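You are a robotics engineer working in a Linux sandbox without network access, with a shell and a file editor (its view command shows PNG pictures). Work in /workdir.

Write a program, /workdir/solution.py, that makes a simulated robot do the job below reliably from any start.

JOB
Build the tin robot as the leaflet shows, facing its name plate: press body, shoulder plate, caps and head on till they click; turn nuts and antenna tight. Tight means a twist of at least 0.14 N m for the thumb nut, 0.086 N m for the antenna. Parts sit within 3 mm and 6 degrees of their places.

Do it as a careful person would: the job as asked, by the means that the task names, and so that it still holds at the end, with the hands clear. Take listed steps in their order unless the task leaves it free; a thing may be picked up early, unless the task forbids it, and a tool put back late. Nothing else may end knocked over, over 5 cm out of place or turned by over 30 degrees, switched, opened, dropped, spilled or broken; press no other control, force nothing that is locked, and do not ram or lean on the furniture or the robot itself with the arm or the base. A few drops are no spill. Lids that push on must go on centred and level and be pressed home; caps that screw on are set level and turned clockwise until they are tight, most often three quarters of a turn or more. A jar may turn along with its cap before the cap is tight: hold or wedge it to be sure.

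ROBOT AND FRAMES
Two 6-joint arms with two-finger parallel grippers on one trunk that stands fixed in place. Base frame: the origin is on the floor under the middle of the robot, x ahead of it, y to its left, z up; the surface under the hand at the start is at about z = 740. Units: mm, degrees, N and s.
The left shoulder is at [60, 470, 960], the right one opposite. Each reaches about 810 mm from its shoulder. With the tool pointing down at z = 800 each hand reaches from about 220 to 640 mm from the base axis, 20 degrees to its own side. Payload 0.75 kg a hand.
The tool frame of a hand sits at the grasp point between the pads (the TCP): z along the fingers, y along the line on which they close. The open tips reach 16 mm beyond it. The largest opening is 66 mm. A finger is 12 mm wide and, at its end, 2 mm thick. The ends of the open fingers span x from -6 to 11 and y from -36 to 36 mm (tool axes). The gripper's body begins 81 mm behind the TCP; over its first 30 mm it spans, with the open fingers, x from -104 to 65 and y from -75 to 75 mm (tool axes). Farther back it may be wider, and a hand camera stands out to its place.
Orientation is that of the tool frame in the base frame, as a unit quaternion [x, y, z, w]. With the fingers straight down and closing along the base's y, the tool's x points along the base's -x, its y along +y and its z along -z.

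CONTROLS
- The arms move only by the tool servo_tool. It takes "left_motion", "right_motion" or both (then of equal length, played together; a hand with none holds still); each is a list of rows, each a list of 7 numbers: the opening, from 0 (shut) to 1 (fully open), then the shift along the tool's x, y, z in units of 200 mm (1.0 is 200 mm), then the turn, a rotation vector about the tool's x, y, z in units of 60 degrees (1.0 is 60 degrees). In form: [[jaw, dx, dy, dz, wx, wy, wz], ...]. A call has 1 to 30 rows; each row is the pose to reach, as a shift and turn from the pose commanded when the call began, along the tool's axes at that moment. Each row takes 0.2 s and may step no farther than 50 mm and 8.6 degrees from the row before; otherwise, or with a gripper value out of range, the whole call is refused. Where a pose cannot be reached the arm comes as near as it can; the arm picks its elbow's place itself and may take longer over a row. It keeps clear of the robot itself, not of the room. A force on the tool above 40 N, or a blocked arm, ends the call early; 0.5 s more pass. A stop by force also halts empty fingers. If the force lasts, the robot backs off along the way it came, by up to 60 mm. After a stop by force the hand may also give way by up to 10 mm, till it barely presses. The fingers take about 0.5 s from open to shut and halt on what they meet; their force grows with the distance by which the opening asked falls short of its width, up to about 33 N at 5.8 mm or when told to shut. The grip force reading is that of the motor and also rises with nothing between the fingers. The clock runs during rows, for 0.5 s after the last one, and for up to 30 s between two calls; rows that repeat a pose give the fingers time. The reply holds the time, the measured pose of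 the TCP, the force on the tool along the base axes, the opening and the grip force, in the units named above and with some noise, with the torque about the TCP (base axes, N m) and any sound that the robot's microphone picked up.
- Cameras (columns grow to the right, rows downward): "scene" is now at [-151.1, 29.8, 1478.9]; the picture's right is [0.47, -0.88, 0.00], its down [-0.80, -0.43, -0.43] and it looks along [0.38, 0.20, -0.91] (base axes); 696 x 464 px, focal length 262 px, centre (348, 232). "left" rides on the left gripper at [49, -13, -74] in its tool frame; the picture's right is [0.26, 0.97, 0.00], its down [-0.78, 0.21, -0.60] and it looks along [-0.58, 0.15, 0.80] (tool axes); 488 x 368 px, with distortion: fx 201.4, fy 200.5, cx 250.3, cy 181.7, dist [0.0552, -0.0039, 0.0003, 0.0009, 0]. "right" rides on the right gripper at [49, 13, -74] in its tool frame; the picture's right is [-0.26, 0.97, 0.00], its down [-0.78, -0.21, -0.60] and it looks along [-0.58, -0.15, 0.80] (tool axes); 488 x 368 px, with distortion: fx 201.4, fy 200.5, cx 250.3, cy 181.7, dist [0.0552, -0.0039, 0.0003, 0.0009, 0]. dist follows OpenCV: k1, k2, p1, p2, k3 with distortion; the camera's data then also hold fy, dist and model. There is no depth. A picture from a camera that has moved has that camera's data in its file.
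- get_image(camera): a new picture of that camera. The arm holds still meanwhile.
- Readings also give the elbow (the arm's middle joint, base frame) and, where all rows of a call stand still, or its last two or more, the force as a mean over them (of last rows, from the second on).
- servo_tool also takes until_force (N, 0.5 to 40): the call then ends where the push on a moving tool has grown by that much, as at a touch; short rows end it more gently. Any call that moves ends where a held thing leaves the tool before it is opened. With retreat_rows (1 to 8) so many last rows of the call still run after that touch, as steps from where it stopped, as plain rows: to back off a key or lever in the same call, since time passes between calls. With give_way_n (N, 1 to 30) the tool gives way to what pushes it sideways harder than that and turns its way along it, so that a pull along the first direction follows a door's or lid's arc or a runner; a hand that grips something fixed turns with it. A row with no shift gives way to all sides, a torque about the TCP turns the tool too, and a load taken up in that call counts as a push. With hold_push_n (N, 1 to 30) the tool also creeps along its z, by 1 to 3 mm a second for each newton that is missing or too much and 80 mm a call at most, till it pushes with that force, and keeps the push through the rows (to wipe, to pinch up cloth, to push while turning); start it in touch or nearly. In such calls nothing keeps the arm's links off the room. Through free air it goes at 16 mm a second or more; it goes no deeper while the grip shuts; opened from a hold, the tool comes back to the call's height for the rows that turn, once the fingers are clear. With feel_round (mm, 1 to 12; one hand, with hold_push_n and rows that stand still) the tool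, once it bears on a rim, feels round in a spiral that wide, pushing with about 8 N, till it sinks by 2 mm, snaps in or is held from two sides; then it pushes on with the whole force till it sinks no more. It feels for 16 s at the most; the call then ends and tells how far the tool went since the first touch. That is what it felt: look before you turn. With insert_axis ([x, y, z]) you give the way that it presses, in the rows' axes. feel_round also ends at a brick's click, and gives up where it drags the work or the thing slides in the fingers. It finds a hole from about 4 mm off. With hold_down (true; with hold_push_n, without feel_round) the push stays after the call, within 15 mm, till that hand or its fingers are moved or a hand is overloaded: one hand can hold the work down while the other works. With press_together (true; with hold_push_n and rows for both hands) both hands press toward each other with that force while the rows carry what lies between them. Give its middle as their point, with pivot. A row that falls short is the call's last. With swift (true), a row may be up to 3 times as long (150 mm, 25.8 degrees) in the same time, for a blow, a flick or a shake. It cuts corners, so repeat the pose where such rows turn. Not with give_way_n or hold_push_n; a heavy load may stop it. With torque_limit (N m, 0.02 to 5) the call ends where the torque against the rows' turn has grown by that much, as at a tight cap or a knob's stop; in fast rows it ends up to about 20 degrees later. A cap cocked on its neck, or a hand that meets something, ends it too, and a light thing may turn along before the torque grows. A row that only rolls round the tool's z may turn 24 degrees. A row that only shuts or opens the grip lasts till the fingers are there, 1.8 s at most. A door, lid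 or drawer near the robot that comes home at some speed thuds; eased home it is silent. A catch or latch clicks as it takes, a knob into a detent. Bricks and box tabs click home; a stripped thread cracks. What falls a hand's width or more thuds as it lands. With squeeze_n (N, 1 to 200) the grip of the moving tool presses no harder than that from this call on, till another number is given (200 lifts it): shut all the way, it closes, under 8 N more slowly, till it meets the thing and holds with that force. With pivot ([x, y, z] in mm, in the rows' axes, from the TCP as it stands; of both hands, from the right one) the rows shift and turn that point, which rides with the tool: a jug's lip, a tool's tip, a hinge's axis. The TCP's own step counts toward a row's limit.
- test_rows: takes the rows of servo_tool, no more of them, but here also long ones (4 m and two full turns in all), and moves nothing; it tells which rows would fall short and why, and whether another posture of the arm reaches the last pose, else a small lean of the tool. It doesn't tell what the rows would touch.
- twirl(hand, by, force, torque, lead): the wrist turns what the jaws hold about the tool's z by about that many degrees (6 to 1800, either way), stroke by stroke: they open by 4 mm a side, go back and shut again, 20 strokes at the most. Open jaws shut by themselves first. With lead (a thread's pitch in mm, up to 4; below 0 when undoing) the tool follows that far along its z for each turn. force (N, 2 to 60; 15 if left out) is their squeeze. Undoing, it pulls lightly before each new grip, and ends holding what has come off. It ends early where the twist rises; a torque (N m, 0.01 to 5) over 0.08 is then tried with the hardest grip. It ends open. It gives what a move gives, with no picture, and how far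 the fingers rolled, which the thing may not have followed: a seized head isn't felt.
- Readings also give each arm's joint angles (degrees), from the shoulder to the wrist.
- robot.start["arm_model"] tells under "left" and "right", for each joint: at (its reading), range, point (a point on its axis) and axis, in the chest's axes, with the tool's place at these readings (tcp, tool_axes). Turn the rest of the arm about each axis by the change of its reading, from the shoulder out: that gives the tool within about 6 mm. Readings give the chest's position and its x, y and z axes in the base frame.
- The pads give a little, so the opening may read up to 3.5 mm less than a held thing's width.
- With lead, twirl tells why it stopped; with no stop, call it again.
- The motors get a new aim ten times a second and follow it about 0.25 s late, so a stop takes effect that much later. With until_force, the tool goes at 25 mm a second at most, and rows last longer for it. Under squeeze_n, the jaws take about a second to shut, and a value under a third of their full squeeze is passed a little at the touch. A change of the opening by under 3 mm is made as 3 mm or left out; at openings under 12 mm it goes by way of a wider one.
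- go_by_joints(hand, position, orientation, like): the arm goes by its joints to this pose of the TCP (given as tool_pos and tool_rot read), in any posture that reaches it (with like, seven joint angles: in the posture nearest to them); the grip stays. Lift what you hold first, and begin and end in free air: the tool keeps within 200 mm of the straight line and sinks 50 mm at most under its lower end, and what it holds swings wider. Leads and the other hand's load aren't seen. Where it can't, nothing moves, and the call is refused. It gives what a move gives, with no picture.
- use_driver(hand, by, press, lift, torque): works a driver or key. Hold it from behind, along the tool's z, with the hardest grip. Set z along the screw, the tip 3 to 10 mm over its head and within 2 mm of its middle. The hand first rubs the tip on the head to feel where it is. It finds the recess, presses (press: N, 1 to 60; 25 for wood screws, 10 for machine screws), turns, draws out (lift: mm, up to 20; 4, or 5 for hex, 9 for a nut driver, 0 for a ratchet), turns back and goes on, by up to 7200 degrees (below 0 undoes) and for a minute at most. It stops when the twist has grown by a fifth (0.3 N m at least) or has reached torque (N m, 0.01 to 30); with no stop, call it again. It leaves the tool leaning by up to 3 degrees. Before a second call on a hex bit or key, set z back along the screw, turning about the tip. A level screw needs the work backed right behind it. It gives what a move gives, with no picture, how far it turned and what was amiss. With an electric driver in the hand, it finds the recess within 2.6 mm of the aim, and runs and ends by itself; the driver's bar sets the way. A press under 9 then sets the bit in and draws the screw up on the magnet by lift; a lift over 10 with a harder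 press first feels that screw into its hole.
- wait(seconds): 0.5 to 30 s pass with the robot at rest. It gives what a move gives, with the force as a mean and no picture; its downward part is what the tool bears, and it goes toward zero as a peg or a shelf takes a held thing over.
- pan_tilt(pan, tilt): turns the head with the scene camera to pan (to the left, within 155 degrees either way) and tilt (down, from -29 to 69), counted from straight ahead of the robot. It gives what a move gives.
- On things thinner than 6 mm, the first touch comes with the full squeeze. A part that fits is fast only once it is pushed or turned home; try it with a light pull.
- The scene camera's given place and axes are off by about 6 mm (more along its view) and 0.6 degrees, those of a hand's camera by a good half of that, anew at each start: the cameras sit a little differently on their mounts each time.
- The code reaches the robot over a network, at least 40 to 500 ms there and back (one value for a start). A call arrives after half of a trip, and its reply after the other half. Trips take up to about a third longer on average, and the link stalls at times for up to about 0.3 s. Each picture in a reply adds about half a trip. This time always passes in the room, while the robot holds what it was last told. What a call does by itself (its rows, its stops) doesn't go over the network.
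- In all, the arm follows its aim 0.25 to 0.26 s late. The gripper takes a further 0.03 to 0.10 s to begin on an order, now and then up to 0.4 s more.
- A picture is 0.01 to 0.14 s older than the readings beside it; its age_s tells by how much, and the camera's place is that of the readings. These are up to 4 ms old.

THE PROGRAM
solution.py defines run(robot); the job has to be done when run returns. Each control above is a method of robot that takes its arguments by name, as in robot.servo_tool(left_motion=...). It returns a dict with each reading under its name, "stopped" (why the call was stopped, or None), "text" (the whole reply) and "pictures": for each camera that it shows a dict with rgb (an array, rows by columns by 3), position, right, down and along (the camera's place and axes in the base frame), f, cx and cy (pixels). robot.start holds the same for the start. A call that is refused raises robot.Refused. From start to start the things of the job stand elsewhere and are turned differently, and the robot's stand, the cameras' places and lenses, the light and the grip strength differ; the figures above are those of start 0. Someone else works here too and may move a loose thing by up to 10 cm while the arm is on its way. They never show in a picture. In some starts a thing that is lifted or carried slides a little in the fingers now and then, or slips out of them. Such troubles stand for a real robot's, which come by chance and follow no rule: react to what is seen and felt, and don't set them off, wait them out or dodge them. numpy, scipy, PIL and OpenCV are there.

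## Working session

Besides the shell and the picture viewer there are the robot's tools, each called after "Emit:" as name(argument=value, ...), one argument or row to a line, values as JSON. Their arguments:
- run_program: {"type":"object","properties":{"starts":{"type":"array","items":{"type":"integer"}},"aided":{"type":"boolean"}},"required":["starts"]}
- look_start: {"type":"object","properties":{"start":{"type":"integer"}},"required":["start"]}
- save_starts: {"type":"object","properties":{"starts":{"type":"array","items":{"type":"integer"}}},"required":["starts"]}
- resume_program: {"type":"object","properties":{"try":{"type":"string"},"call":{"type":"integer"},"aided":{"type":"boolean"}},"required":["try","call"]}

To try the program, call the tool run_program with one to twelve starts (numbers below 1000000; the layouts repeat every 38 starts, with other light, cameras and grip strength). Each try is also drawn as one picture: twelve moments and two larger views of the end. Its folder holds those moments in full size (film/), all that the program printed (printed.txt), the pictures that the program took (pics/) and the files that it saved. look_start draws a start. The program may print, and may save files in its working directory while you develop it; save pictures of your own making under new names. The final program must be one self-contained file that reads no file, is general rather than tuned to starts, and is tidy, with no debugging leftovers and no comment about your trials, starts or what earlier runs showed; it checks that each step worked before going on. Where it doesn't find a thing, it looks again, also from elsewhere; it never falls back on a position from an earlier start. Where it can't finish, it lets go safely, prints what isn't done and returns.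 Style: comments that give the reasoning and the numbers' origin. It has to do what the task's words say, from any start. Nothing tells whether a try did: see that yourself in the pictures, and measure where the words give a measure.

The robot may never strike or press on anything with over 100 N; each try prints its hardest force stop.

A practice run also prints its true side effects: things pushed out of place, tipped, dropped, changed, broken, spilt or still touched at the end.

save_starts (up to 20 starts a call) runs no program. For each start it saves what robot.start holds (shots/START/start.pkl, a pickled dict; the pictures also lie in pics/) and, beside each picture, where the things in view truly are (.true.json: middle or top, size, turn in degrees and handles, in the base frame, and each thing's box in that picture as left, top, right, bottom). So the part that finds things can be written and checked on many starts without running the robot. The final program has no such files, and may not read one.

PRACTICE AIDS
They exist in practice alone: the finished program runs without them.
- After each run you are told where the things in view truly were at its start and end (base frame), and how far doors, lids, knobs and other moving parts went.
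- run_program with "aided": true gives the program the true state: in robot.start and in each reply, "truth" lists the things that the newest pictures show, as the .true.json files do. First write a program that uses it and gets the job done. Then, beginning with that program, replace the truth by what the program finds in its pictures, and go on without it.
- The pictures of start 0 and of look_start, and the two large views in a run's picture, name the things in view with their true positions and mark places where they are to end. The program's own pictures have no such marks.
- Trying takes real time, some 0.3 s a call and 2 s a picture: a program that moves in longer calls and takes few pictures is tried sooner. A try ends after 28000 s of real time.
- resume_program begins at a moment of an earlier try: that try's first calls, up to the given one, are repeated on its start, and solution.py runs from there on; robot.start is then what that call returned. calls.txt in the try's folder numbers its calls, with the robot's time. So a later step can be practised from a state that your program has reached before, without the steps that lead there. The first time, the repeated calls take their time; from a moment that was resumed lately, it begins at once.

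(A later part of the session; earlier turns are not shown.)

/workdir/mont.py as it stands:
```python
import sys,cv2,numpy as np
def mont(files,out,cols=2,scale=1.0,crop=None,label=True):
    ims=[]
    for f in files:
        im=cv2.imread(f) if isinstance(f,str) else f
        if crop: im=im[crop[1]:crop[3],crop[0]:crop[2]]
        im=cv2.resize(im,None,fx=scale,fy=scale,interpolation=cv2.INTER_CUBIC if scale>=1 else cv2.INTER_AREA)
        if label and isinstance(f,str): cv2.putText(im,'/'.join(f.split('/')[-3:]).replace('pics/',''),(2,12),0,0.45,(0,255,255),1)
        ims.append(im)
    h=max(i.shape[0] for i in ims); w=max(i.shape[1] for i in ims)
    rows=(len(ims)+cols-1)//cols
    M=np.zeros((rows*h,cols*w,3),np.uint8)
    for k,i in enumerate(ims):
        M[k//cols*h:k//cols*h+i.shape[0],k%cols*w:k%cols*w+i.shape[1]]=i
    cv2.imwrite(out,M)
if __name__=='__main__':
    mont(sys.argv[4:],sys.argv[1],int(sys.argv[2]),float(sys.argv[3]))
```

```bash
cd /workdir && ls -la . src && cat src/a_geom.py
```

```text
.:
total 224
drwxr-xr-x  9 agent agent  4096 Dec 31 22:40 .
drwxr-xr-x 22 root  root   4096 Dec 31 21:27 ..
drwxr-xr-x  2 agent agent  4096 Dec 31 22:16 __pycache__
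-rw-r--r--  1 agent agent 52681 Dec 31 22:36 ba1.pkl
-rw-r--r--  1 agent agent  2066 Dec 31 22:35 ba1.py
-rw-r--r--  1 agent agent  1173 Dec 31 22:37 ba2.pkl
-rw-r--r--  1 agent agent  2399 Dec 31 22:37 ba2.py
-rw-r--r--  1 agent agent 51000 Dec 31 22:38 ba3.pkl
-rw-r--r--  1 agent agent  2976 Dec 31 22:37 ba3.py
-rw-r--r--  1 agent agent  1058 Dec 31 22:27 dev.py
-rw-r--r--  1 agent agent  3142 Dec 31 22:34 dimfit.py
-rw-r--r--  1 agent agent  6518 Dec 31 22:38 dims.pkl
-rw-r--r--  1 agent agent  1002 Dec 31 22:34 fin0.py
-rw-r--r--  1 agent agent  2028 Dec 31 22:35 fin1.py
-rw-r--r--  1 agent agent  1577 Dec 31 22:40 id2.py
-rw-r--r--  1 agent agent   321 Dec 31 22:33 idv.py
-rw-r--r--  1 agent agent  2464 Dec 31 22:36 kin1.py
-rw-r--r--  1 agent agent  3566 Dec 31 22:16 lib0.py
-rw-r--r--  1 agent agent  4757 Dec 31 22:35 models.py
-rw-r--r--  1 agent agent   858 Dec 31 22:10 mont.py
drwxr-xr-x  2 agent agent  4096 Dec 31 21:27 pics
drwxr-xr-x  8 agent agent  4096 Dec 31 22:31 runs
drwxr-xr-x 40 agent agent  4096 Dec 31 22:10 shots
-rw-r--r--  1 agent agent  1512 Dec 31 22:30 solution.py
drwxr-xr-x  2 agent agent  4096 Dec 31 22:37 src
drwxr-xr-x  3 agent agent  4096 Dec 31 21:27 start0
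-rw-r--r--  1 agent agent   724 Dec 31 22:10 tab.py
drwxr-xr-x  2 agent agent  4096 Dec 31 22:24 v
-rw-r--r--  1 agent agent   816 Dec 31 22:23 vw.py
-rw-r--r--  1 agent agent   309 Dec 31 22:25 vw2.py

src:
total 44
drwxr-xr-x 2 agent agent  4096 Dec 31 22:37 .
drwxr-xr-x 9 agent agent  4096 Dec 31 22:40 ..
-rw-r--r-- 1 agent agent  7361 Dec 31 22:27 a_geom.py
-rw-r--r-- 1 agent agent   129 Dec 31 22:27 b_parts.py
-rw-r--r-- 1 agent agent 14395 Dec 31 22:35 c_vision.py
-rw-r--r-- 1 agent agent  4772 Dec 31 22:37 d_kin.py
import math

import cv2
import numpy as np
from scipy.spatial.transform import Rotation

# ---------------------------------------------------------------------------
# Poses: 4 x 4 matrices in mm; angles in degrees unless a name says otherwise.
# ---------------------------------------------------------------------------

X, Y, Z = np.eye(3)
RAD = math.pi / 180


def unit(v):
    return np.asarray(v, float) / (np.linalg.norm(v) + 1e-12)


def wrap(angle):
    return (angle + 180) % 360 - 180


def shift(x=0.0, y=0.0, z=0.0):
    T = np.eye(4)
    T[:3, 3] = x, y, z
    return T


def turn(axis, angle):
    T = np.eye(4)
    T[:3, :3] = cv2.Rodrigues(unit(axis) * (angle * RAD))[0]
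    return T


def pose(position, axes):
    T = np.eye(4)
    T[:3, :3] = axes[:3, :3]
    T[:3, 3] = position
    return T


def inv(T):
    return pose(-T[:3, :3].T @ T[:3, 3], T[:3, :3].T)


def apply(T, points):
    return np.asarray(points, float) @ T[:3, :3].T + T[:3, 3]


def from_step(d):
    """The pose for six numbers: a shift in mm and a rotation vector in degrees."""
    return pose(d[:3], cv2.Rodrigues(np.asarray(d[3:], float) * RAD)[0])


def to_step(T):
    return np.r_[T[:3, 3], Rotation.from_matrix(T[:3, :3]).as_rotvec(degrees=True)]


def adjoint(T):
    """Carries a small step from the frame T into the frame that T is given in."""
    R = T[:3, :3]
    A = np.zeros((6, 6))
    A[:3, :3] = A[3:, 3:] = R
    A[:3, 3:] = np.cross(T[:3, 3], R.T).T * RAD
    return A


def blend(A, B, t):
    return A @ from_step(t * to_step(inv(A) @ B))


def heading(v):
    return math.degrees(math.atan2(v[1], v[0]))


def angle_between(a, b):
    return math.degrees(math.acos(np.clip(unit(a) @ unit(b), -1, 1)))


# ---------------------------------------------------------------------------
# Shapes: a part is a union of convex solids, with flat marks on their faces.
# ---------------------------------------------------------------------------

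def circle(r, n=24):
    a = (np.arange(n) + 0.5) * 2 * math.pi / n
    # The polygon is a little larger than the circle, so that their mean widths agree.
    return np.c_[np.cos(a), np.sin(a)] * r * (math.pi / n) / math.sin(math.pi / n)


def rect(w, d, r=0.0):
    signs = [(1, 1), (-1, 1), (-1, -1), (1, -1)]
    if r <= 0:
        return np.array(signs) * [w / 2, d / 2]
    return np.array([[sx * (w / 2 - r) + r * math.cos(a), sy * (d / 2 - r) + r * math.sin(a)]
                     for k, (sx, sy) in enumerate(signs) for a in (k * 90 + np.array([0, 30, 60, 90])) * RAD])


class Solid:
    """A convex solid, lofted through level outlines [(z, points), ...] from the bottom up.

    `outline` and `crease` tell how much its outline and its inner edges count in a fit."""

    def __init__(self, levels, colour, at=np.eye(4), crease=0.5, outline=1.0, hides=True):
        self.colour, self.hides = colour, hides
        V = apply(at, np.concatenate([np.c_[p, np.full(len(p), z)] for z, p in levels]))
        m, n = len(levels), len(levels[0][1])
        faces = [[i * n + k, i * n + (k + 1) % n, (i + 1) * n + (k + 1) % n, (i + 1) * n + k]
                 for i in range(m - 1) for k in range(n)]
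        faces += [list(range(n))[::-1], list(range((m - 1) * n, m * n))]
        normals = np.array([unit(np.cross(V[f], V[f[1:] + f[:1]]).sum(0)) for f in faces])
        normals *= np.sign(np.linalg.det(at))
        self.vertices, self.faces = V, faces
        self.planes = np.c_[normals, -(V @ normals.T).max(0)]
        sides = {}
        for j, f in enumerate(faces):
            for a, b in zip(f, f[1:] + f[:1]):
                sides.setdefault((min(a, b), max(a, b)), []).append(j)
        self.ends = V[np.array(list(sides))]
        self.sides = self.planes[np.array(list(sides.values()))]
        sharp = (self.sides[:, 0, :3] * self.sides[:, 1, :3]).sum(1) < math.cos(50 * RAD)
        self.weights = np.c_[np.full(len(sharp), outline), crease * sharp]


class Mark:
    """A hole or a printed figure on a face: a convex outline in the x-y plane of `at`, seen from +z."""

    def __init__(self, points, colour, at, weight=1.0):
        self.colour = colour
        self.vertices = apply(at, np.c_[points, np.zeros(len(points))])
        self.ends = np.stack([self.vertices, np.roll(self.vertices, -1, 0)], 1)
        # Its plane is put 15 mm out, so that it only counts when it is not seen at a grazing angle.
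        self.sides = np.tile(np.r_[at[:3, 2], -at[:3, 2] @ at[:3, 3] - 15], (len(points), 2, 1))
        self.weights = np.tile([0, weight], (len(points), 1))


def box(w, d, z0, z1, colour, x=0.0, y=0.0, corner=0.0, **kw):
    outline = rect(w, d, corner) + [x, y]
    return Solid([(z0, outline), (z1, outline)], colour, **kw)


def lathe(profile, colour, x=0.0, y=0.0, n=24, **kw):
    return Solid([(z, circle(r, n) + [x, y]) for z, r in profile], colour, **kw)


def rod(diameter, z0, z1, colour, x=0.0, y=0.0, **kw):
    return lathe([(z0, diameter / 2), (z1, diameter / 2)], colour, x, y, **kw)


def ball(diameter, z, colour, **kw):
    a = np.array([-75, -45, -15, 15, 45, 75]) * RAD
    return lathe(list(zip(z + 0.51 * diameter * np.sin(a), 0.51 * diameter * np.cos(a))), colour, n=12, **kw)


class Shape:
    def __init__(self, *items):
        self.solids = [s for s in items if isinstance(s, Solid) and s.hides]
        self.vertices = np.concatenate([s.vertices for s in items])
        self.low, self.high = self.vertices.min(0), self.vertices.max(0)
        self.centre = (self.low + self.high) / 2
        self.radius = np.linalg.norm(self.vertices - self.centre, axis=1).max()
        self.planes = np.concatenate([s.planes for s in self.solids])
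        self.first_planes = np.cumsum([0] + [len(s.planes) for s in self.solids[:-1]])
        self.solid_colours = np.array([s.colour for s in self.solids])
        self.ends, self.sides, self.weights = (np.concatenate([getattr(s, k) for s in items])
                                               for k in ('ends', 'sides', 'weights'))
        each = [len(s.ends) for s in items]
        self.middles = np.repeat([s.vertices.mean(0) for s in items], each, axis=0)
        self.colours = np.repeat([s.colour for s in items], each)
        self.printed = np.repeat([isinstance(s, Mark) for s in items], each)

    def edge_weights(self, eye):
        facing = self.sides @ np.r_[eye, 1] > 0
        return self.weights[:, 0] * (facing[:, 0] != facing[:, 1]) + self.weights[:, 1] * facing.all(1)

    def cast(self, eye, rays, margin=0.0):
        """For unit rays from the eye: the distance to the first solid (inf if none) and its colour."""
        depth, colour = np.full(len(rays), np.inf), np.zeros(len(rays), int)
        to_centre = self.centre - eye
        near = np.flatnonzero(to_centre @ to_centre - (rays @ to_centre) ** 2 < (self.radius + abs(margin)) ** 2)
        if len(near):
            rate = rays[near] @ self.planes[:, :3].T
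            rate[np.abs(rate) < 1e-9] = 1e-9
            t = (margin - self.planes @ np.r_[eye, 1]) / rate
            enter = np.maximum.reduceat(np.where(rate < 0, t, 0), self.first_planes, axis=1)
            leave = np.minimum.reduceat(np.where(rate > 0, t, np.inf), self.first_planes, axis=1)
            enter[enter >= leave] = np.inf
            depth[near], colour[near] = enter.min(1), self.solid_colours[enter.argmin(1)]
        return depth, colour
```

```bash
cd /workdir && cat src/b_parts.py src/c_vision.py src/d_kin.py
```

```text
TABLE, RED, BLUE, YELLOW, BRASS, ORANGE, BLACK, STEEL, CREAM, WOOD, HOLE, FINGER = range(12)
PIXEL_CENTRE = 0.5
EDGE_NOISE = 1.0


# ---------------------------------------------------------------------------
# Pictures and colours.
# ---------------------------------------------------------------------------

def ramp(x, zero, one):
    return np.clip((x - zero) / (one - zero), 0, 1)


class Picture:
    """One camera picture. Colours are judged against the green table, which takes out the camera's cast."""

    def __init__(self, data, table_tint=None):
        self.rgb = np.asarray(data['rgb'], np.float32)
        self.height, self.width = self.rgb.shape[:2]
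        self.f = np.array([data['f'], data.get('fy', data['f'])])
        self.c = np.array([data['cx'], data['cy']]) - PIXEL_CENTRE
        self.dist = np.array(data.get('dist', np.zeros(5)), float)
        axes = np.c_[data['right'], data['down'], data['along']]
        self.read = pose(data['position'], Rotation.from_matrix(axes).as_matrix())
        logs = np.log(cv2.GaussianBlur(self.rgb, (0, 0), 0.6) + 12)
        tint = np.dstack([logs[..., 0] - logs[..., 1], logs[..., 2] - logs[..., 1], logs.mean(2)])
        some = tint[::4, ::4].reshape(-1, 3)
        green = some[(some[:, 0] + some[:, 1] < -0.2) & (np.abs(some[:, 0] - some[:, 1]) < 0.3) & (some[:, 2] > 4)]
        self.table_tint = np.median(green, axis=0) if len(green) > 300 or table_tint is None else table_tint
        self.tint = tint - self.table_tint
        self.maps = {}

    def project(self, P):
        xy = P[..., :2] / np.maximum(P[..., 2:], 1)
        r2 = np.minimum((xy * xy).sum(-1, keepdims=True), 4)
        k1, k2, p1, p2, k3 = self.dist
        skew = 2 * xy * (xy @ [p2, p1])[..., None] + r2 * [p2, p1]
        return (xy * (1 + r2 * (k1 + r2 * (k2 + r2 * k3))) + skew) * self.f + self.c

    def rays(self, uv):
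        uv = np.asarray(uv, float).reshape(-1, 2)
        P = np.c_[(uv - self.c) / self.f, np.ones(len(uv))] * 100
        for _ in range(5):
            P[:, :2] -= (self.project(P) - uv) / self.f * 85
        return P / np.linalg.norm(P, axis=1, keepdims=True)

    def inside(self, uv, border=3):
        return ((uv >= border) & (uv < [self.width - 1 - border, self.height - 1 - border])).all(-1)

    def likeness(self, colour):
        """How much each pixel looks like the colour, from 0 to 1."""
        if colour not in self.maps:
            self.maps[colour] = colour_likeness(colour, *np.moveaxis(self.tint, 2, 0)).astype(np.float32)
        return self.maps[colour]

    def look_up(self, colours, uv):
        """The likeness at rows of points, each row with its own colour."""
        out = np.zeros(uv.shape[:-1], np.float32)
        for colour in np.unique(colours):
            rows = colours == colour
            out[rows] = sample(self.likeness(colour), uv[rows])
        return out


def sample(image, uv):
    flat = uv.reshape(len(uv), -1, 2).astype(np.float32)
    out = cv2.remap(image, flat, None, cv2.INTER_LINEAR, borderMode=cv2.BORDER_REPLICATE)
    return out.reshape(uv.shape[:-1] + image.shape[2:])


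def colour_likeness(colour, red, blue, light):
    """red and blue are the logarithms of R/G and B/G, light that of the brightness; the table has 0, 0, 0."""
    if colour == RED:
        return ramp(red, 0.3, 0.7) * ramp(blue, -0.3, -0.05)
    if colour == BLUE:
        return ramp(blue - red, 0.15, 0.5) * ramp(blue, 0.1, 0.3)
    if colour in (YELLOW, BRASS):
        return ramp(red - blue, 0.2, 0.6) * ramp(blue, 0.05, -0.2)
    if colour == ORANGE:
        return ramp(red, 0.35, 0.6) * ramp(blue, 0.0, -0.25)
    if colour in (BLACK, FINGER):
        return ramp(light, -0.25, -0.7) * ramp(red + blue, 0.05, 0.2) * ramp(np.abs(red - blue), 0.4, 0.2)
    if colour == HOLE:
        return ramp(light, -0.1, -0.9)
    if colour == STEEL:
        return ramp(red + blue, 0.08, 0.25) * ramp(np.abs(red - blue), 0.3, 0.15) * ramp(light, -1.0, -0.6)
    if colour == CREAM:
        return ramp(red, 0.08, 0.18) * ramp(red, 0.36, 0.28) * ramp(light, -0.4, -0.1)
    if colour == WOOD:
        return ramp(red, 0.2, 0.33) * ramp(red, 0.75, 0.6) * ramp(blue, 0.12, 0.02) * ramp(blue, -0.5, -0.35)
    return ramp(np.hypot(red, blue), 0.2, 0.08) * ramp(light, -1.3, -0.9)


# ---------------------------------------------------------------------------
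# Fitting shapes to pictures. Every pose that is not known exactly is a Guess
# with a covariance; a Sighting ties a shape to a picture through a chain of
# poses. The fit moves the guesses till the shapes' edges lie on the picture's.
# ---------------------------------------------------------------------------

class Guess:
    """An uncertain pose; the covariance is that of a small step in its own frame."""

    def __init__(self, T, spread):
        self.T = T.copy()
        self.cov = np.diag(np.square(spread).astype(float)) if np.ndim(spread) == 1 else spread.copy()

    def link(self):
        return self.T, np.eye(6)

    def move(self, step):
        self.T = self.T @ from_step(step)

    def state(self):
        return self.T.copy()

    def away_from(self, state):
        return to_step(inv(state) @ self.T)

    def copy(self):
        return Guess(self.T, self.cov)

    def loosen(self, spread):
        self.cov = self.cov + np.diag(np.square(spread))


class Back:
    """A link of a chain, gone through backward."""

    def __init__(self, link):
        self.link = link


def follow(chain):
    """The product of a chain of poses, and how it steps (in the chain's first frame) with each guess in it."""
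    T, slopes = np.eye(4), []
    for link in chain:
        backward = isinstance(link, Back)
        link = link.link if backward else link
        if isinstance(link, np.ndarray):
            T = T @ (inv(link) if backward else link)
            continue
        own, slope = link.link()
        owner = getattr(link, 'owner', link)
        if backward:
            slopes.append((owner, -adjoint(T) @ slope))
            T = T @ inv(own)
        else:
            T = T @ own
            slopes.append((owner, adjoint(T) @ slope))
    return T, slopes


class Sighting:
    """A shape in a picture. The chain leads from the camera to the shape. With weight 0 it only hides others."""

    def __init__(self, picture, shape, chain, weight=1.0):
        self.picture, self.shape, self.chain, self.weight = picture, shape, chain, weight
        self.points = np.zeros((0, 3))
        self.support = self.seen = 0.0

    def place(self):
        self.T = follow(self.chain)[0]
        self.eye = inv(self.T)[:3, 3]

    def cast(self, rays, margin=0.0):
        return self.shape.cast(self.eye, rays @ self.T[:3, :3], margin)

    def lay_points(self, others, spacing):
        """Spreads points along the edges that the camera can see, with the colours to expect on both sides."""
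        picture, shape = self.picture, self.shape
        weights = shape.edge_weights(self.eye)
        edges = np.flatnonzero(weights)
        ends = apply(self.T, shape.ends[edges])
        ahead = ends[..., 2].min(1) > 10
        edges, ends = edges[ahead], picture.project(ends[ahead])
        lengths = np.linalg.norm(ends[:, 1] - ends[:, 0], axis=1) + 1e-9
        marks = np.arange(spacing / 2, lengths.sum(), spacing)
        k = np.searchsorted(np.cumsum(lengths), marks)
        along = 1 - (np.cumsum(lengths)[k] - marks) / lengths[k]
        edges = edges[k]
        ways = shape.ends[edges, 1] - shape.ends[edges, 0]
        points = shape.ends[edges, 0] + along[:, None] * ways
        P = apply(self.T, points)
        uv = picture.project(P)
        tangents = picture.project(apply(self.T, points + 0.01 * ways)) - uv
        normals = tangents[:, ::-1] * [1, -1] / (np.linalg.norm(tangents, axis=1, keepdims=True) + 1e-12)
        inward = picture.project(apply(self.T, shape.middles[edges])) - uv
        normals *= np.where((normals * inward).sum(1) > 0, -1, 1)[:, None]
        distance = np.linalg.norm(P, axis=1)
        rays = np.concatenate([picture.rays(uv + d * normals) for d in (-1.5, 1.5)])
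        depth, colour = np.full(len(rays), np.inf), np.full(len(rays), TABLE)
        keep = picture.inside(uv)
        for other in others:
            d, c = other.cast(rays)
            colour[d < depth] = c[d < depth]
            depth = np.minimum(depth, d)
            # A finger's outline is less sure than a part's, so points keep 1 mm clear of it.
            margin = 1.0 if other.shape.solid_colours[0] == FINGER and other is not self else -0.15
            keep &= other.cast(P / distance[:, None], margin)[0] > distance - 0.3
        depth, colour = depth.reshape(2, -1), colour.reshape(2, -1)
        # Next to the outline of something nearer, the picture's edge would be that thing's.
        keep &= (depth > distance - 8).all(0) | (colour == shape.colours[edges]).all(0) & (depth > distance - 25).all(0)
        keep &= colour[1] != FINGER
        self.inner = np.where(shape.printed[edges] | np.isinf(depth[0]), shape.colours[edges], colour[0])[keep]
        self.outer = colour[1][keep]
        self.edges, self.along = edges[keep], along[keep]
        self.points, self.uv, self.normals = points[keep], uv[keep], normals[keep]
        self.weights = weights[self.edges] * self.weight * spacing / 3

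    def find_edges(self, reach):
        """Looks across each point for the three likeliest edges: strong ones that part the right colours."""
        if not len(self.points):
            return
        steps = np.arange(-reach - 2, reach + 2.1, 0.5)
        across = self.uv[:, None] + steps[:, None] * self.normals[:, None]
        beside = (self.normals[:, ::-1] * [1, -1])[:, None]
        rgb = sum(sample(self.picture.rgb, across + d * beside) for d in (-1, 0, 1)) / 3
        slope = np.linalg.norm(rgb[:, 5:-3] - rgb[:, 3:-5] + rgb[:, 6:-2] - rgb[:, 2:-6], axis=2) / 3
        inner, outer = (self.picture.look_up(c, across) for c in (self.inner, self.outer))
        parts = np.maximum(inner[:, :-8] - inner[:, 8:], 0) + np.maximum(outer[:, 8:] - outer[:, :-8], 0)
        fits = np.where((self.inner == self.outer)[:, None], 0.1 + 0.3 * (inner[:, :-8] + inner[:, 8:]),
                        0.1 + 0.9 * np.minimum(parts, 1))
        score = slope ** 2 / (slope ** 2 + 10 ** 2) * fits
        before, at, after = slope[:, :-2], slope[:, 1:-1], slope[:, 2:]
        score = score[:, 1:-1] * (at >= before) * (at > after) * (0.5 + 0.5 * at / (at.max(1, keepdims=True) + 1e-6))
        offsets = steps[5:-5] + 0.25 * (before - after) / np.minimum(before - 2 * at + after, -1e-6)
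        best = np.argsort(-score, axis=1)[:, :3]
        self.scores = np.take_along_axis(score, best, 1)
        self.offsets = np.where(self.scores > 0, np.take_along_axis(offsets, best, 1), 0)

    def pull(self, width):
        """The normal equations for a step in the camera's frame; edges beyond `width` pixels fade out."""
        T, slopes = follow(self.chain)
        P = apply(T, self.points)
        gaps = self.offsets - ((self.picture.project(P) - self.uv) * self.normals).sum(1)[:, None]
        odds = self.scores * np.exp(-0.5 * (gaps / width) ** 2)
        shares = odds / (odds.sum(1, keepdims=True) + 0.15)
        n = self.normals * self.picture.f / P[:, 2:]
        g = np.c_[n, -(n * P[:, :2]).sum(1) / P[:, 2]]
        J = np.c_[g, np.cross(P, g) * RAD]
        w = self.weights / max(EDGE_NOISE, 0.5 * width) ** 2
        self.shares = shares.sum(1)
        self.gaps = (shares * gaps).sum(1) / (self.shares + 1e-9)
        self.seen = self.weights.sum() / self.weight
        self.support = (self.weights * self.shares).sum() / self.weights.sum()
        return (J.T * (w * self.shares)) @ J, J.T @ (w * self.shares * self.gaps), slopes


def lay_out(sightings, spacing):
    for s in sightings:
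        s.place()
    active = [s for s in sightings if s.weight]
    for s in active:
        s.lay_points([o for o in sightings if o.picture is s.picture], spacing)
    return [s for s in active if len(s.points)]


def fit(sightings, guesses, reaches=(8, 3)):
    """Moves the guesses to fit the pictures, searching `reaches` pixels wide in turn, and narrows their spread."""
    priors = [(g.state(), np.linalg.inv(g.cov + 1e-8 * np.eye(len(g.cov)))) for g in guesses]
    ends = np.cumsum([len(g.cov) for g in guesses])
    slots = {id(g): slice(e - len(g.cov), e) for g, e in zip(guesses, ends)}
    for reach in reaches:
        active = lay_out(sightings, 4 if reach > 4 else 2.5)
        for s in active:
            s.find_edges(reach)
        for width in np.geomspace(0.5 * reach, max(0.2 * reach, 0.9), 5):
            H, b = np.zeros((ends[-1], ends[-1])), np.zeros(ends[-1])
            for g, (state, firmness) in zip(guesses, priors):
                H[slots[id(g)], slots[id(g)]] += firmness
                b[slots[id(g)]] -= firmness @ g.away_from(state)
            for s in active:
                own_H, own_b, slopes = s.pull(width)
                S = np.zeros((6, ends[-1]))
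                for g, slope in slopes:
                    if id(g) in slots:
                        S[:, slots[id(g)]] += slope
                H += S.T @ own_H @ S
                b += S.T @ own_b
            step = np.linalg.solve(H, b)
            for g in guesses:
                g.move(step[slots[id(g)]])
    cov = np.linalg.inv(H)
    for g in guesses:
        g.cov = cov[slots[id(g)], slots[id(g)]]


def best_shift(sightings, reach, step=2):
    """The shift in the picture that best puts the sightings' outlines between the right colours, and its merit."""
    active = lay_out(sightings, 4)
    if not active:
        return np.zeros(2), 0.0
    picture = active[0].picture
    uv, normals, inner, outer = (np.concatenate([getattr(s, k) for s in active])
                                 for k in ('uv', 'normals', 'inner', 'outer'))
    use = np.flatnonzero(inner != outer)
    if not len(use):
        return np.zeros(2), 0.0
    use = use[::1 + len(use) // 150]
    grid = np.arange(-reach, reach + 1, step)
    shifts = np.stack(np.meshgrid(grid, grid), -1).reshape(-1, 2)
    within, without = (uv[use, None] + d * normals[use, None] + shifts for d in (-2.5, 2.5))
    merit = (picture.look_up(inner[use], within) - picture.look_up(inner[use], without)
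             + picture.look_up(outer[use], without) - picture.look_up(outer[use], within)).mean(0) / 2
    best = np.argmax(merit * (1 - 0.15 * (shifts ** 2).sum(1) / reach ** 2))
    return shifts[best], float(merit[best])


# ---------------------------------------------------------------------------
# The arm's geometry, and how its true pose differs from its readings.
# ---------------------------------------------------------------------------

class Linkage:
    """Forward and inverse kinematics of one arm, with the lengths taken from robot.start['arm_model']."""

    def __init__(self, start, side):
        model = start['arm_model'][side]
        joints = [0, 1, 3, 4, 5, 6]     # The third entry is a joint that this arm doesn't have.
        points, at = np.array(model['point'])[joints], np.array(model['at'])[joints]
        self.limits = np.array(model['range'], float)[joints]
        self.sign = np.sign(model['axis'][0][2])
        self.shoulder = points[1] + [0, 0, round(start['chest position'][2], -1)]
        self.upper, self.fore, self.hand = np.linalg.norm(
            [points[2] - points[1], points[4] - points[2], model['tcp'] - points[4]], axis=1)
        upper = points[2] - points[1]
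        self.kink = math.degrees(math.atan2(upper[:2] @ turn(Z, self.sign * at[0])[:2, 0], upper[2])) - at[1]

    def frames(self, q):
        """The tool's pose, and the axes of the six joints with a point on each."""
        waist = turn(Z, self.sign * q[0])
        elbow = self.shoulder + (waist @ turn(Y, q[1] + self.kink))[:3, 2] * self.upper
        forearm = waist @ turn(Y, q[1] + q[2] - 90) @ turn(X, self.sign * q[3])
        wrist = elbow + forearm[:3, 0] * self.fore
        axes = forearm @ turn(Y, q[4] + 90) @ turn(Z, self.sign * q[5])
        return (pose(wrist + axes[:3, 2] * self.hand, axes),
                np.array([self.sign * Z, waist[:3, 1], waist[:3, 1], self.sign * forearm[:3, 0], forearm[:3, 1],
                          self.sign * axes[:3, 2]]),
                np.array([self.shoulder, self.shoulder, elbow, wrist, wrist, wrist]))

    def tool(self, q):
        return self.frames(q)[0]

    def slopes(self, q):
        """The tool's pose, and its step along its own axes for one degree of each joint."""
        T, axes, points = self.frames(q)
        R = T[:3, :3]
        return T, np.r_[R.T @ np.cross(axes, T[:3, 3] - points).T * RAD, R.T @ axes.T]

    def solve(self, T, margin=0.0):
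        """The joint angles that reach the pose with the elbow up, at least `margin` from their ends."""
        wrist = T[:3, 3] - T[:3, 2] * self.hand - self.shoulder
        span = np.linalg.norm(wrist)
        if not 60 < span < self.upper + self.fore - 1:
            return []
        lift = math.acos((self.upper ** 2 + span ** 2 - self.fore ** 2) / (2 * self.upper * span)) / RAD
        bend = math.acos((self.upper ** 2 + self.fore ** 2 - span ** 2) / (2 * self.upper * self.fore)) / RAD
        waist = heading(wrist)
        shoulder, elbow = angle_between(wrist, Z) - lift - self.kink, 180 - bend + self.kink
        M = (turn(Z, waist) @ turn(Y, shoulder + elbow - 90))[:3, :3].T @ T[:3, :3]
        pitch = angle_between(M[:, 2], X)
        first, last = heading([-M[2, 2], M[1, 2]]), heading([M[0, 0] * -1, M[0, 1]])
        found = []
        for flip in (0, 180):
            q = wrap(np.array([self.sign * waist, shoulder, elbow, self.sign * (first + flip),
                               -pitch if flip else pitch, self.sign * (last + flip)]))
            if (q > self.limits[:, 0] + margin).all() and (q < self.limits[:, 1] - margin).all():
                found.append(q)
        return sorted(found, key=lambda q: abs(q[3]))


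class Calibration:
    """What the joints' readings lack, and how the arm's foot and the hand are off: a guess of 18 numbers."""

    def __init__(self, linkage):
        self.linkage = linkage
        self.values = np.zeros(18)
        self.cov = np.diag(np.square([1, 1, 1, 3, 3, 3] + [8, 8, 8, 0.5, 0.5, 0.5] + [1, 1, 1, 0.4, 0.4, 0.4]))

    def move(self, step):
        self.values = self.values + step

    def state(self):
        return self.values.copy()

    def away_from(self, state):
        return self.values - state

    def tool(self, q):
        """The true pose of the tool at these readings, and how it steps with the 18 numbers."""
        T, by_joint = self.linkage.slopes(q + self.values[:6])
        foot = shift(*self.linkage.shoulder)
        T = foot @ from_step(self.values[6:12]) @ inv(foot) @ T @ from_step(self.values[12:])
        return T, np.c_[by_joint, adjoint(inv(T) @ foot), np.eye(6)]


class Posture:
    """The link from the base to the true tool at one set of readings."""

    def __init__(self, calibration, q):
        self.owner, self.q, self.known = calibration, q, (None, None)

    def link(self):
        if self.known[0] is not self.owner.values:
            self.known = self.owner.values, self.owner.tool(self.q)
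        return self.known[1]
```

```bash
cd /workdir && cat models.py dev.py lib0.py; python -c "
import pickle
d=pickle.load(open('dims.pkl','rb'))
for k,v in d.items(): print(k,{a:round(float(b),1) for a,b in v.items()} if isinstance(v,dict) else v)
"
```

```text
# parametric models for measuring
from dev import *
FRONT=turn(X,90); RIGHT=turn(Y,90); LEFT=turn(Y,-90); BACK=turn(X,-90); UNDER=turn(X,180)
def hole(d,x,y,z,**k): return Mark(circle(d/2,16),HOLE,shift(x,y,z),**k)
M={}
def model(**dims):
    def f(fn): M[fn.__name__]=(fn,dims); return fn
    return f
@model(w=129.4,d=99.4,h=11.7,z0=.3,rx=22,ry=10,rd=6,top=100,py=-10,pd=5,ph=17)
def stand(w,d,h,z0,rx,ry,rd,top,py,pd,ph):
    return Shape(box(w,d,z0,h,BLACK,corner=2,crease=.3),*[rod(rd,h,top,STEEL,s*rx,ry,n=12) for s in (-1,1)],*[rod(pd,h,ph,STEEL,s*rx,py,n=12,outline=.5) for s in (-1,1)])
@model(w=32,d=56,h=16,z0=.2,c=5,hy=12,hd=7,s0=-10,sp=6,sw=22,sd=2.6)
def foot(w,d,h,z0,c,hy,hd,s0,sp,sw,sd):
    return Shape(box(w,d,z0,h,RED,corner=c),hole(hd,0,hy,h),*[Mark(rect(sw,sd),STEEL,shift(0,s0-k*sp,h+.3)) for k in range(3)])
@model(d=24,h=46,hd=7,z0=.1)
def leg(d,h,hd,z0): return Shape(rod(d,z0,h,STEEL,crease=1),hole(hd,0,0,h))
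@model(w=80,d=56,h=4,w2=72,d2=48,h2=11,hx=22,hd=7)
def hip(w,d,h,w2,d2,h2,hx,hd): return Shape(box(w,d,0,h,YELLOW,corner=1),box(w2,d2,h,h2,YELLOW),hole(hd,-hx,0,h2),hole(hd,hx,0,h2))
@model(d=20,h=14,hd=7,z0=.1)
def nut(d,h,hd,z0): return Shape(rod(d,z0,h,BRASS),hole(hd,0,0,h))
@model(w=36,d=26,h=34,z0=.1,t0=3,t1=14,tw=5.5,hz=19,hd=5.5)
def motor(w,d,h,z0,t0,t1,tw,hz,hd): return Shape(box(w,d,z0,h,BRASS),Mark(np.array([[t0,-tw],[t1,0],[t0,tw]]),RED,shift(0,0,h)),Mark(rect(hd,hd),HOLE,shift(w/2,0,hz)@RIGHT))
@model(w=80,d=56,h=72,c=2,kz=48,ky=0,kd=7,ko=12,iw=73,id_=49)
def body(w,d,h,c,kz,ky,kd,ko,iw,id_): return Shape(box(w,d,0,h,BLUE,corner=c),Mark(rect(kd,kd),HOLE,shift(w/2,ky,kz)@RIGHT),Mark(rect(ko,ko),BRASS,shift(w/2,ky,kz)@RIGHT),Mark(rect(iw,id_),BLUE,shift(0,0,h),.5),Mark(rect(iw,id_),BLUE,UNDER,.5))
@model(w=124,d=56,z0=6,h=11,c=5,px=50,pw=8,ph=27,pd=5,pt=36,nd=19,nh=20,bw=12,bh=32)
def shoulder(w,d,z0,h,c,px,pw,ph,pd,pt,nd,nh,bw,bh): return Shape(box(w,d,z0,h,RED,corner=c),box(72,48,0,z0,RED,outline=.3,crease=0),*[box(pw,pw,h,ph,STEEL,s*px) for s in (-1,1)],*[rod(pd,ph,pt,STEEL,s*px,n=12) for s in (-1,1)],rod(nd,h,nh,STEEL),box(bw,bw,nh,bh,STEEL))
@model(d=30,h=10,hd=20,z0=.1)
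def ring(d,h,hd,z0): return Shape(rod(d,z0,h,BLACK),Mark(circle(hd/2),BLACK,shift(0,0,h)))
@model(d=30,h=10,hd=6,z0=.1,h1=8,d2=26)
def crown(d,h,hd,z0,h1,d2): return Shape(lathe([(z0,d/2),(h1,d/2),(h,d2/2)],ORANGE),hole(hd,0,0,h))
@model(w=22,d=22,h=16,c=2,hd=9,td=15,t1=54,cy=-65,cd=29,ct=6)
def arm(w,d,h,c,hd,td,t1,cy,cd,ct):
    a=np.array([-50,-20,20,60,90,120,160,200,230])*RAD
    return Shape(box(w,d,0,h,BLUE,corner=c),Mark(rect(hd,hd),HOLE,shift(0,0,h)),rod(td,d/2,t1,STEEL,at=shift(0,0,8)@FRONT,n=12,outline=.4,crease=0),Solid([(8-ct/2,np.c_[np.cos(a),np.sin(a)]*cd/2+[0,cy]),(8+ct/2,np.c_[np.cos(a),np.sin(a)]*cd/2+[0,cy])],RED,crease=0,outline=.3))
@model(w=46,d=40,h=38,c=3,sd=5,st=58,ed=14,ez=19,et=1.5,hd=13)
def head(w,d,h,c,sd,st,ed,ez,et,hd): return Shape(box(w,d,0,h,BLUE,corner=c),rod(sd,h,st,STEEL,n=12),rod(ed,w/2,w/2+et,RED,at=shift(0,0,ez)@RIGHT,n=16),rod(ed,w/2,w/2+et,RED,at=shift(0,0,ez)@LEFT,n=16),Mark(rect(hd,hd),HOLE,UNDER,.5))
@model(d=20,h1=9,h=17,z0=.1)
def cap(d,h1,h,z0):
    a=np.array([0,20,40,60,80])*RAD
    return Shape(lathe([(z0,d/2)]+list(zip(h1+(h-h1)*np.sin(a),d/2*np.cos(a))),YELLOW,crease=0))
@model(d=16,h=14,sd=3.5,bz=40,bd=8,hd=6)
def antenna(d,h,sd,bz,bd,hd): return Shape(rod(d,0,h,STEEL),rod(sd,h,bz-3,STEEL,n=8,crease=0),ball(bd,bz,RED),Mark(circle(hd/2,16),HOLE,UNDER))
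@model(w=56,d=4,h=35,cx=10.5,cz=21.5,cd=16)
def panel(w,d,h,cx,cz,cd): return Shape(box(w,d,0,h,CREAM),*[Mark(circle(cd/2,16),CREAM,shift(s*cx,-d/2,cz)@FRONT,.5) for s in (-1,1)])
@model(bw=26,bh=38,t=4,c=7,s=4,l=55,hz=9,hd=9)
def key(bw,bh,t,c,s,l,hz,hd): return Shape(box(bw,bh,-t/2,t/2,STEEL,corner=c,at=FRONT),box(l-bw/2,s,-s/2,s/2,STEEL,x=-(l+bw/2)/2),*[Mark(circle(hd/2,16),HOLE,shift(0,-k*t/2,z*hz)@turn(X,90*k),.3) for k in (-1,1) for z in (-1,1)])
@model(w=150,d=40,h=14,fx=-19,fw=7,fd=16,fh=25)
def rack(w,d,h,fx,fw,fd,fh): return Shape(box(w,d,0,h,WOOD,corner=1),box(fw,fd,h,fh,WOOD,fx+40,crease=.2,outline=.3))
def finger(side):
    at=np.diag([1,side,1,1.])
    def r(x0,x1,y0,y1): return np.array([[x1,y1],[x0,y1],[x0,y0],[x1,y0]])
    d=dict(tz=16.2,tx0=-1.3,tx1=8.6,ty=1.8,bx0=-26,bx1=23,by0=6.8,by1=31,cx=18,cz=-49.5,cr=9.5,cy0=12,cy1=25.8)
    A=Solid([(-55,r(d['bx0'],d['bx1'],d['by0'],d['by1'])),(d['tz'],r(d['tx0'],d['tx1'],0,d['ty']))],FINGER,at,crease=0)
    B=lathe([(d['cy0'],d['cr']),(d['cy1'],d['cr'])],FINGER,at=at@shift(d['cx'],0,d['cz'])@turn(X,-90),n=20,crease=0)
    C=Solid([(-85,r(d['bx0']+3,24,d['by0']+.5,d['cy1'])),(-55,r(d['bx0']+3,24,d['by0']+.5,d['cy1']))],FINGER,at,crease=0,outline=0)
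    return Shape(A,B,C)
FING={s:finger(s) for s in (-1,1)}
import glob as _g, pickle, sys, os, time
for _f in sorted(_g.glob('/workdir/src/*.py')): exec(compile(open(_f).read(),_f,'exec'))
from mont import mont
def overlay(sightings,scale=3,crop=True,pad=12,size=None,flip=True):
    pic=sightings[0].picture
    im=cv2.resize(np.clip(pic.rgb[:,:,::-1],0,255).astype(np.uint8),None,fx=scale,fy=scale,interpolation=cv2.INTER_CUBIC)
    act=lay_out(sightings,2.0); pts=[]
    for s in act:
        s.find_edges(3); s.pull(.9)
        for uv,sh in zip(s.uv,s.shares):
            p=(uv+.5)*scale-.5; pts.append(p)
            cv2.circle(im,(int(p[0]*16),int(p[1]*16)),12,(0,255,0) if sh>.4 else (255,0,255),-1,cv2.LINE_AA,4)
    if crop and pts:
        pts=np.array(pts); lo=pts.min(0); hi=pts.max(0); c=(lo+hi)/2; h=int(max(hi-lo)/2+pad*scale)
        im=cv2.getRectSubPix(im,(2*h,2*h),(round(c[0])-.5,round(c[1])-.5))
    if size: im=cv2.resize(im,(size,int(size*im.shape[0]/im.shape[1])),interpolation=cv2.INTER_AREA if im.shape[1]>size else cv2.INTER_CUBIC)
    return cv2.rotate(im,cv2.ROTATE_180) if flip else im
import numpy as np, time, os, pickle, math
from scipy.spatial.transform import Rotation as Rot
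def rz(d): return Rot.from_euler('z',d,degrees=True).as_matrix()
def ry(d): return Rot.from_euler('y',d,degrees=True).as_matrix()
def rx(d): return Rot.from_euler('x',d,degrees=True).as_matrix()
DOWN=np.diag([-1.,1,-1])
def down(yaw=0,pitch=0): return rz(yaw)@ry(-pitch)@DOWN
class Arm:
    def __init__(s,robot,side):
        s.r=robot; s.side=side; s.read(robot.start); s.cp=s.p.copy(); s.cR=s.R.copy(); s.jaw=1.0
    def read(s,r):
        k=s.side+'_'
        s.p=np.array(r[k+'tool_pos'],float); s.R=Rot.from_quat(r[k+'tool_rot']).as_matrix()
        s.f=np.array(r[k+'contact_force']); s.op=r[k+'opening']; s.q=np.array(r[k+'joint angles']); s.last=r
    def go(s,p,R):
        r=s.r.go_by_joints(hand=s.side,position=[float(x) for x in p],orientation=[float(x) for x in Rot.from_matrix(R).as_quat()])
        s.read(r); s.cp=np.array(p,float); s.cR=R.copy(); return r
    def move(s,p=None,R=None,jaw=None,step=40,astep=8,hold=0,**kw):
        p=s.cp if p is None else np.array(p,float); R=s.cR if R is None else R
        if jaw is not None: s.jaw=jaw
        d=s.cR.T@(p-s.cp); w=Rot.from_matrix(s.cR.T@R).as_rotvec(degrees=True)
        n=max(1,math.ceil(np.linalg.norm(d)/step),math.ceil(np.linalg.norm(w)/astep))
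        rows=[[s.jaw]+list(d*k/n/200)+list(w*k/n/60) for k in range(1,n+1)]
        rows+=[rows[-1]]*hold
        r=s.r.servo_tool(**{s.side+'_motion':[[float(x) for x in a] for a in rows]},**kw)
        s.read(r); s.cp=p.copy(); s.cR=R.copy(); return r
    def pic(s):
        r=s.r.get_image(camera=s.side); return r['pictures'][s.side]
CAM={'left':(np.array([49,-13,-74.]),np.array([[0.26,0.97,0],[-.78,.21,-.6],[-.58,.15,.8]]).T),
     'right':(np.array([49,13,-74.]),np.array([[-0.26,0.97,0],[-.78,-.21,-.6],[-.58,-.15,.8]]).T)}
def aim(side,target,R,dist,uv=(0,0)):
    c,C=CAM[side]; d=C@np.array([uv[0],uv[1],1.]); d/=np.linalg.norm(d)
    return np.array(target)-R@(c+d*dist)
L1=305.85; OFF=11.23; L2=300.; L3=199.7
SH={'left':np.array([60,470,960.]),'right':np.array([60,-470,960.])}
SG={'left':-1,'right':1}
LIM=np.array([[-175,175],[-104,70],[2,178],[-175,175],[-105,126],[-175,175.]])
T0=np.array([[0,0,1],[0,1,0],[-1,0,0.]])
def fk(side,q):
    s=SG[side]; A=rz(s*q[0]); e=SH[side]+A@ry(q[1]+OFF)@[0,0,L1]
    B=A@ry(q[1]+q[2]-90); w=e+B@[L2,0,0]
    R=B@rx(s*q[3])@ry(q[4])@rx(s*q[5])@T0
    return w+R[:,2]*L3,R,e,w
def ik(side,p,R,margin=2):
    s=SG[side]; w=np.array(p)-R[:,2]*L3-SH[side]; h=math.degrees(math.atan2(w[1],w[0])); r=math.hypot(w[0],w[1]); d=np.linalg.norm(w)
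    if d>L1+L2-1: return []
    a=math.degrees(math.acos((L1*L1+d*d-L2*L2)/(2*L1*d))); b=math.degrees(math.acos((L1*L1+L2*L2-d*d)/(2*L1*L2)))
    q1=math.degrees(math.atan2(r,w[2]))-a-OFF; q2=180-b+OFF
    M=(rz(h)@ry(q1+q2-90)).T@R@T0.T
    e=Rot.from_matrix(M).as_euler('XYX',degrees=True)
    out=[]
    for u in (e,[e[0]+180,-e[1],e[2]+180]):
        q=np.array([s*h,q1,q2,s*u[0],u[1],s*u[2]]); q=(q+180)%360-180
        if (q>LIM[:,0]+margin).all() and (q<LIM[:,1]-margin).all(): out.append(q)
    return sorted(out,key=lambda q:abs(q[3]))
def goq(arm,p,R):
    qs=ik(arm.side,p,R)
    if not qs: return None
    q=qs[0]
    try:
        r=arm.r.go_by_joints(hand=arm.side,position=[float(x) for x in p],orientation=[float(x) for x in Rot.from_matrix(R).as_quat()],like=[float(x) for x in np.insert(q,2,0)])
    except arm.r.Refused as e:
        print('refused',e); return None
    arm.read(r); arm.cp=np.array(p,float); arm.cR=R.copy(); return rTraceback (most recent call last):
  File "<string>", line 4, in <module>
    for k,v in d.items(): print(k,{a:round(float(b),1) for a,b in v.items()} if isinstance(v,dict) else v)
               ^^^^^^^
AttributeError: 'tuple' object has no attribute 'items'
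```

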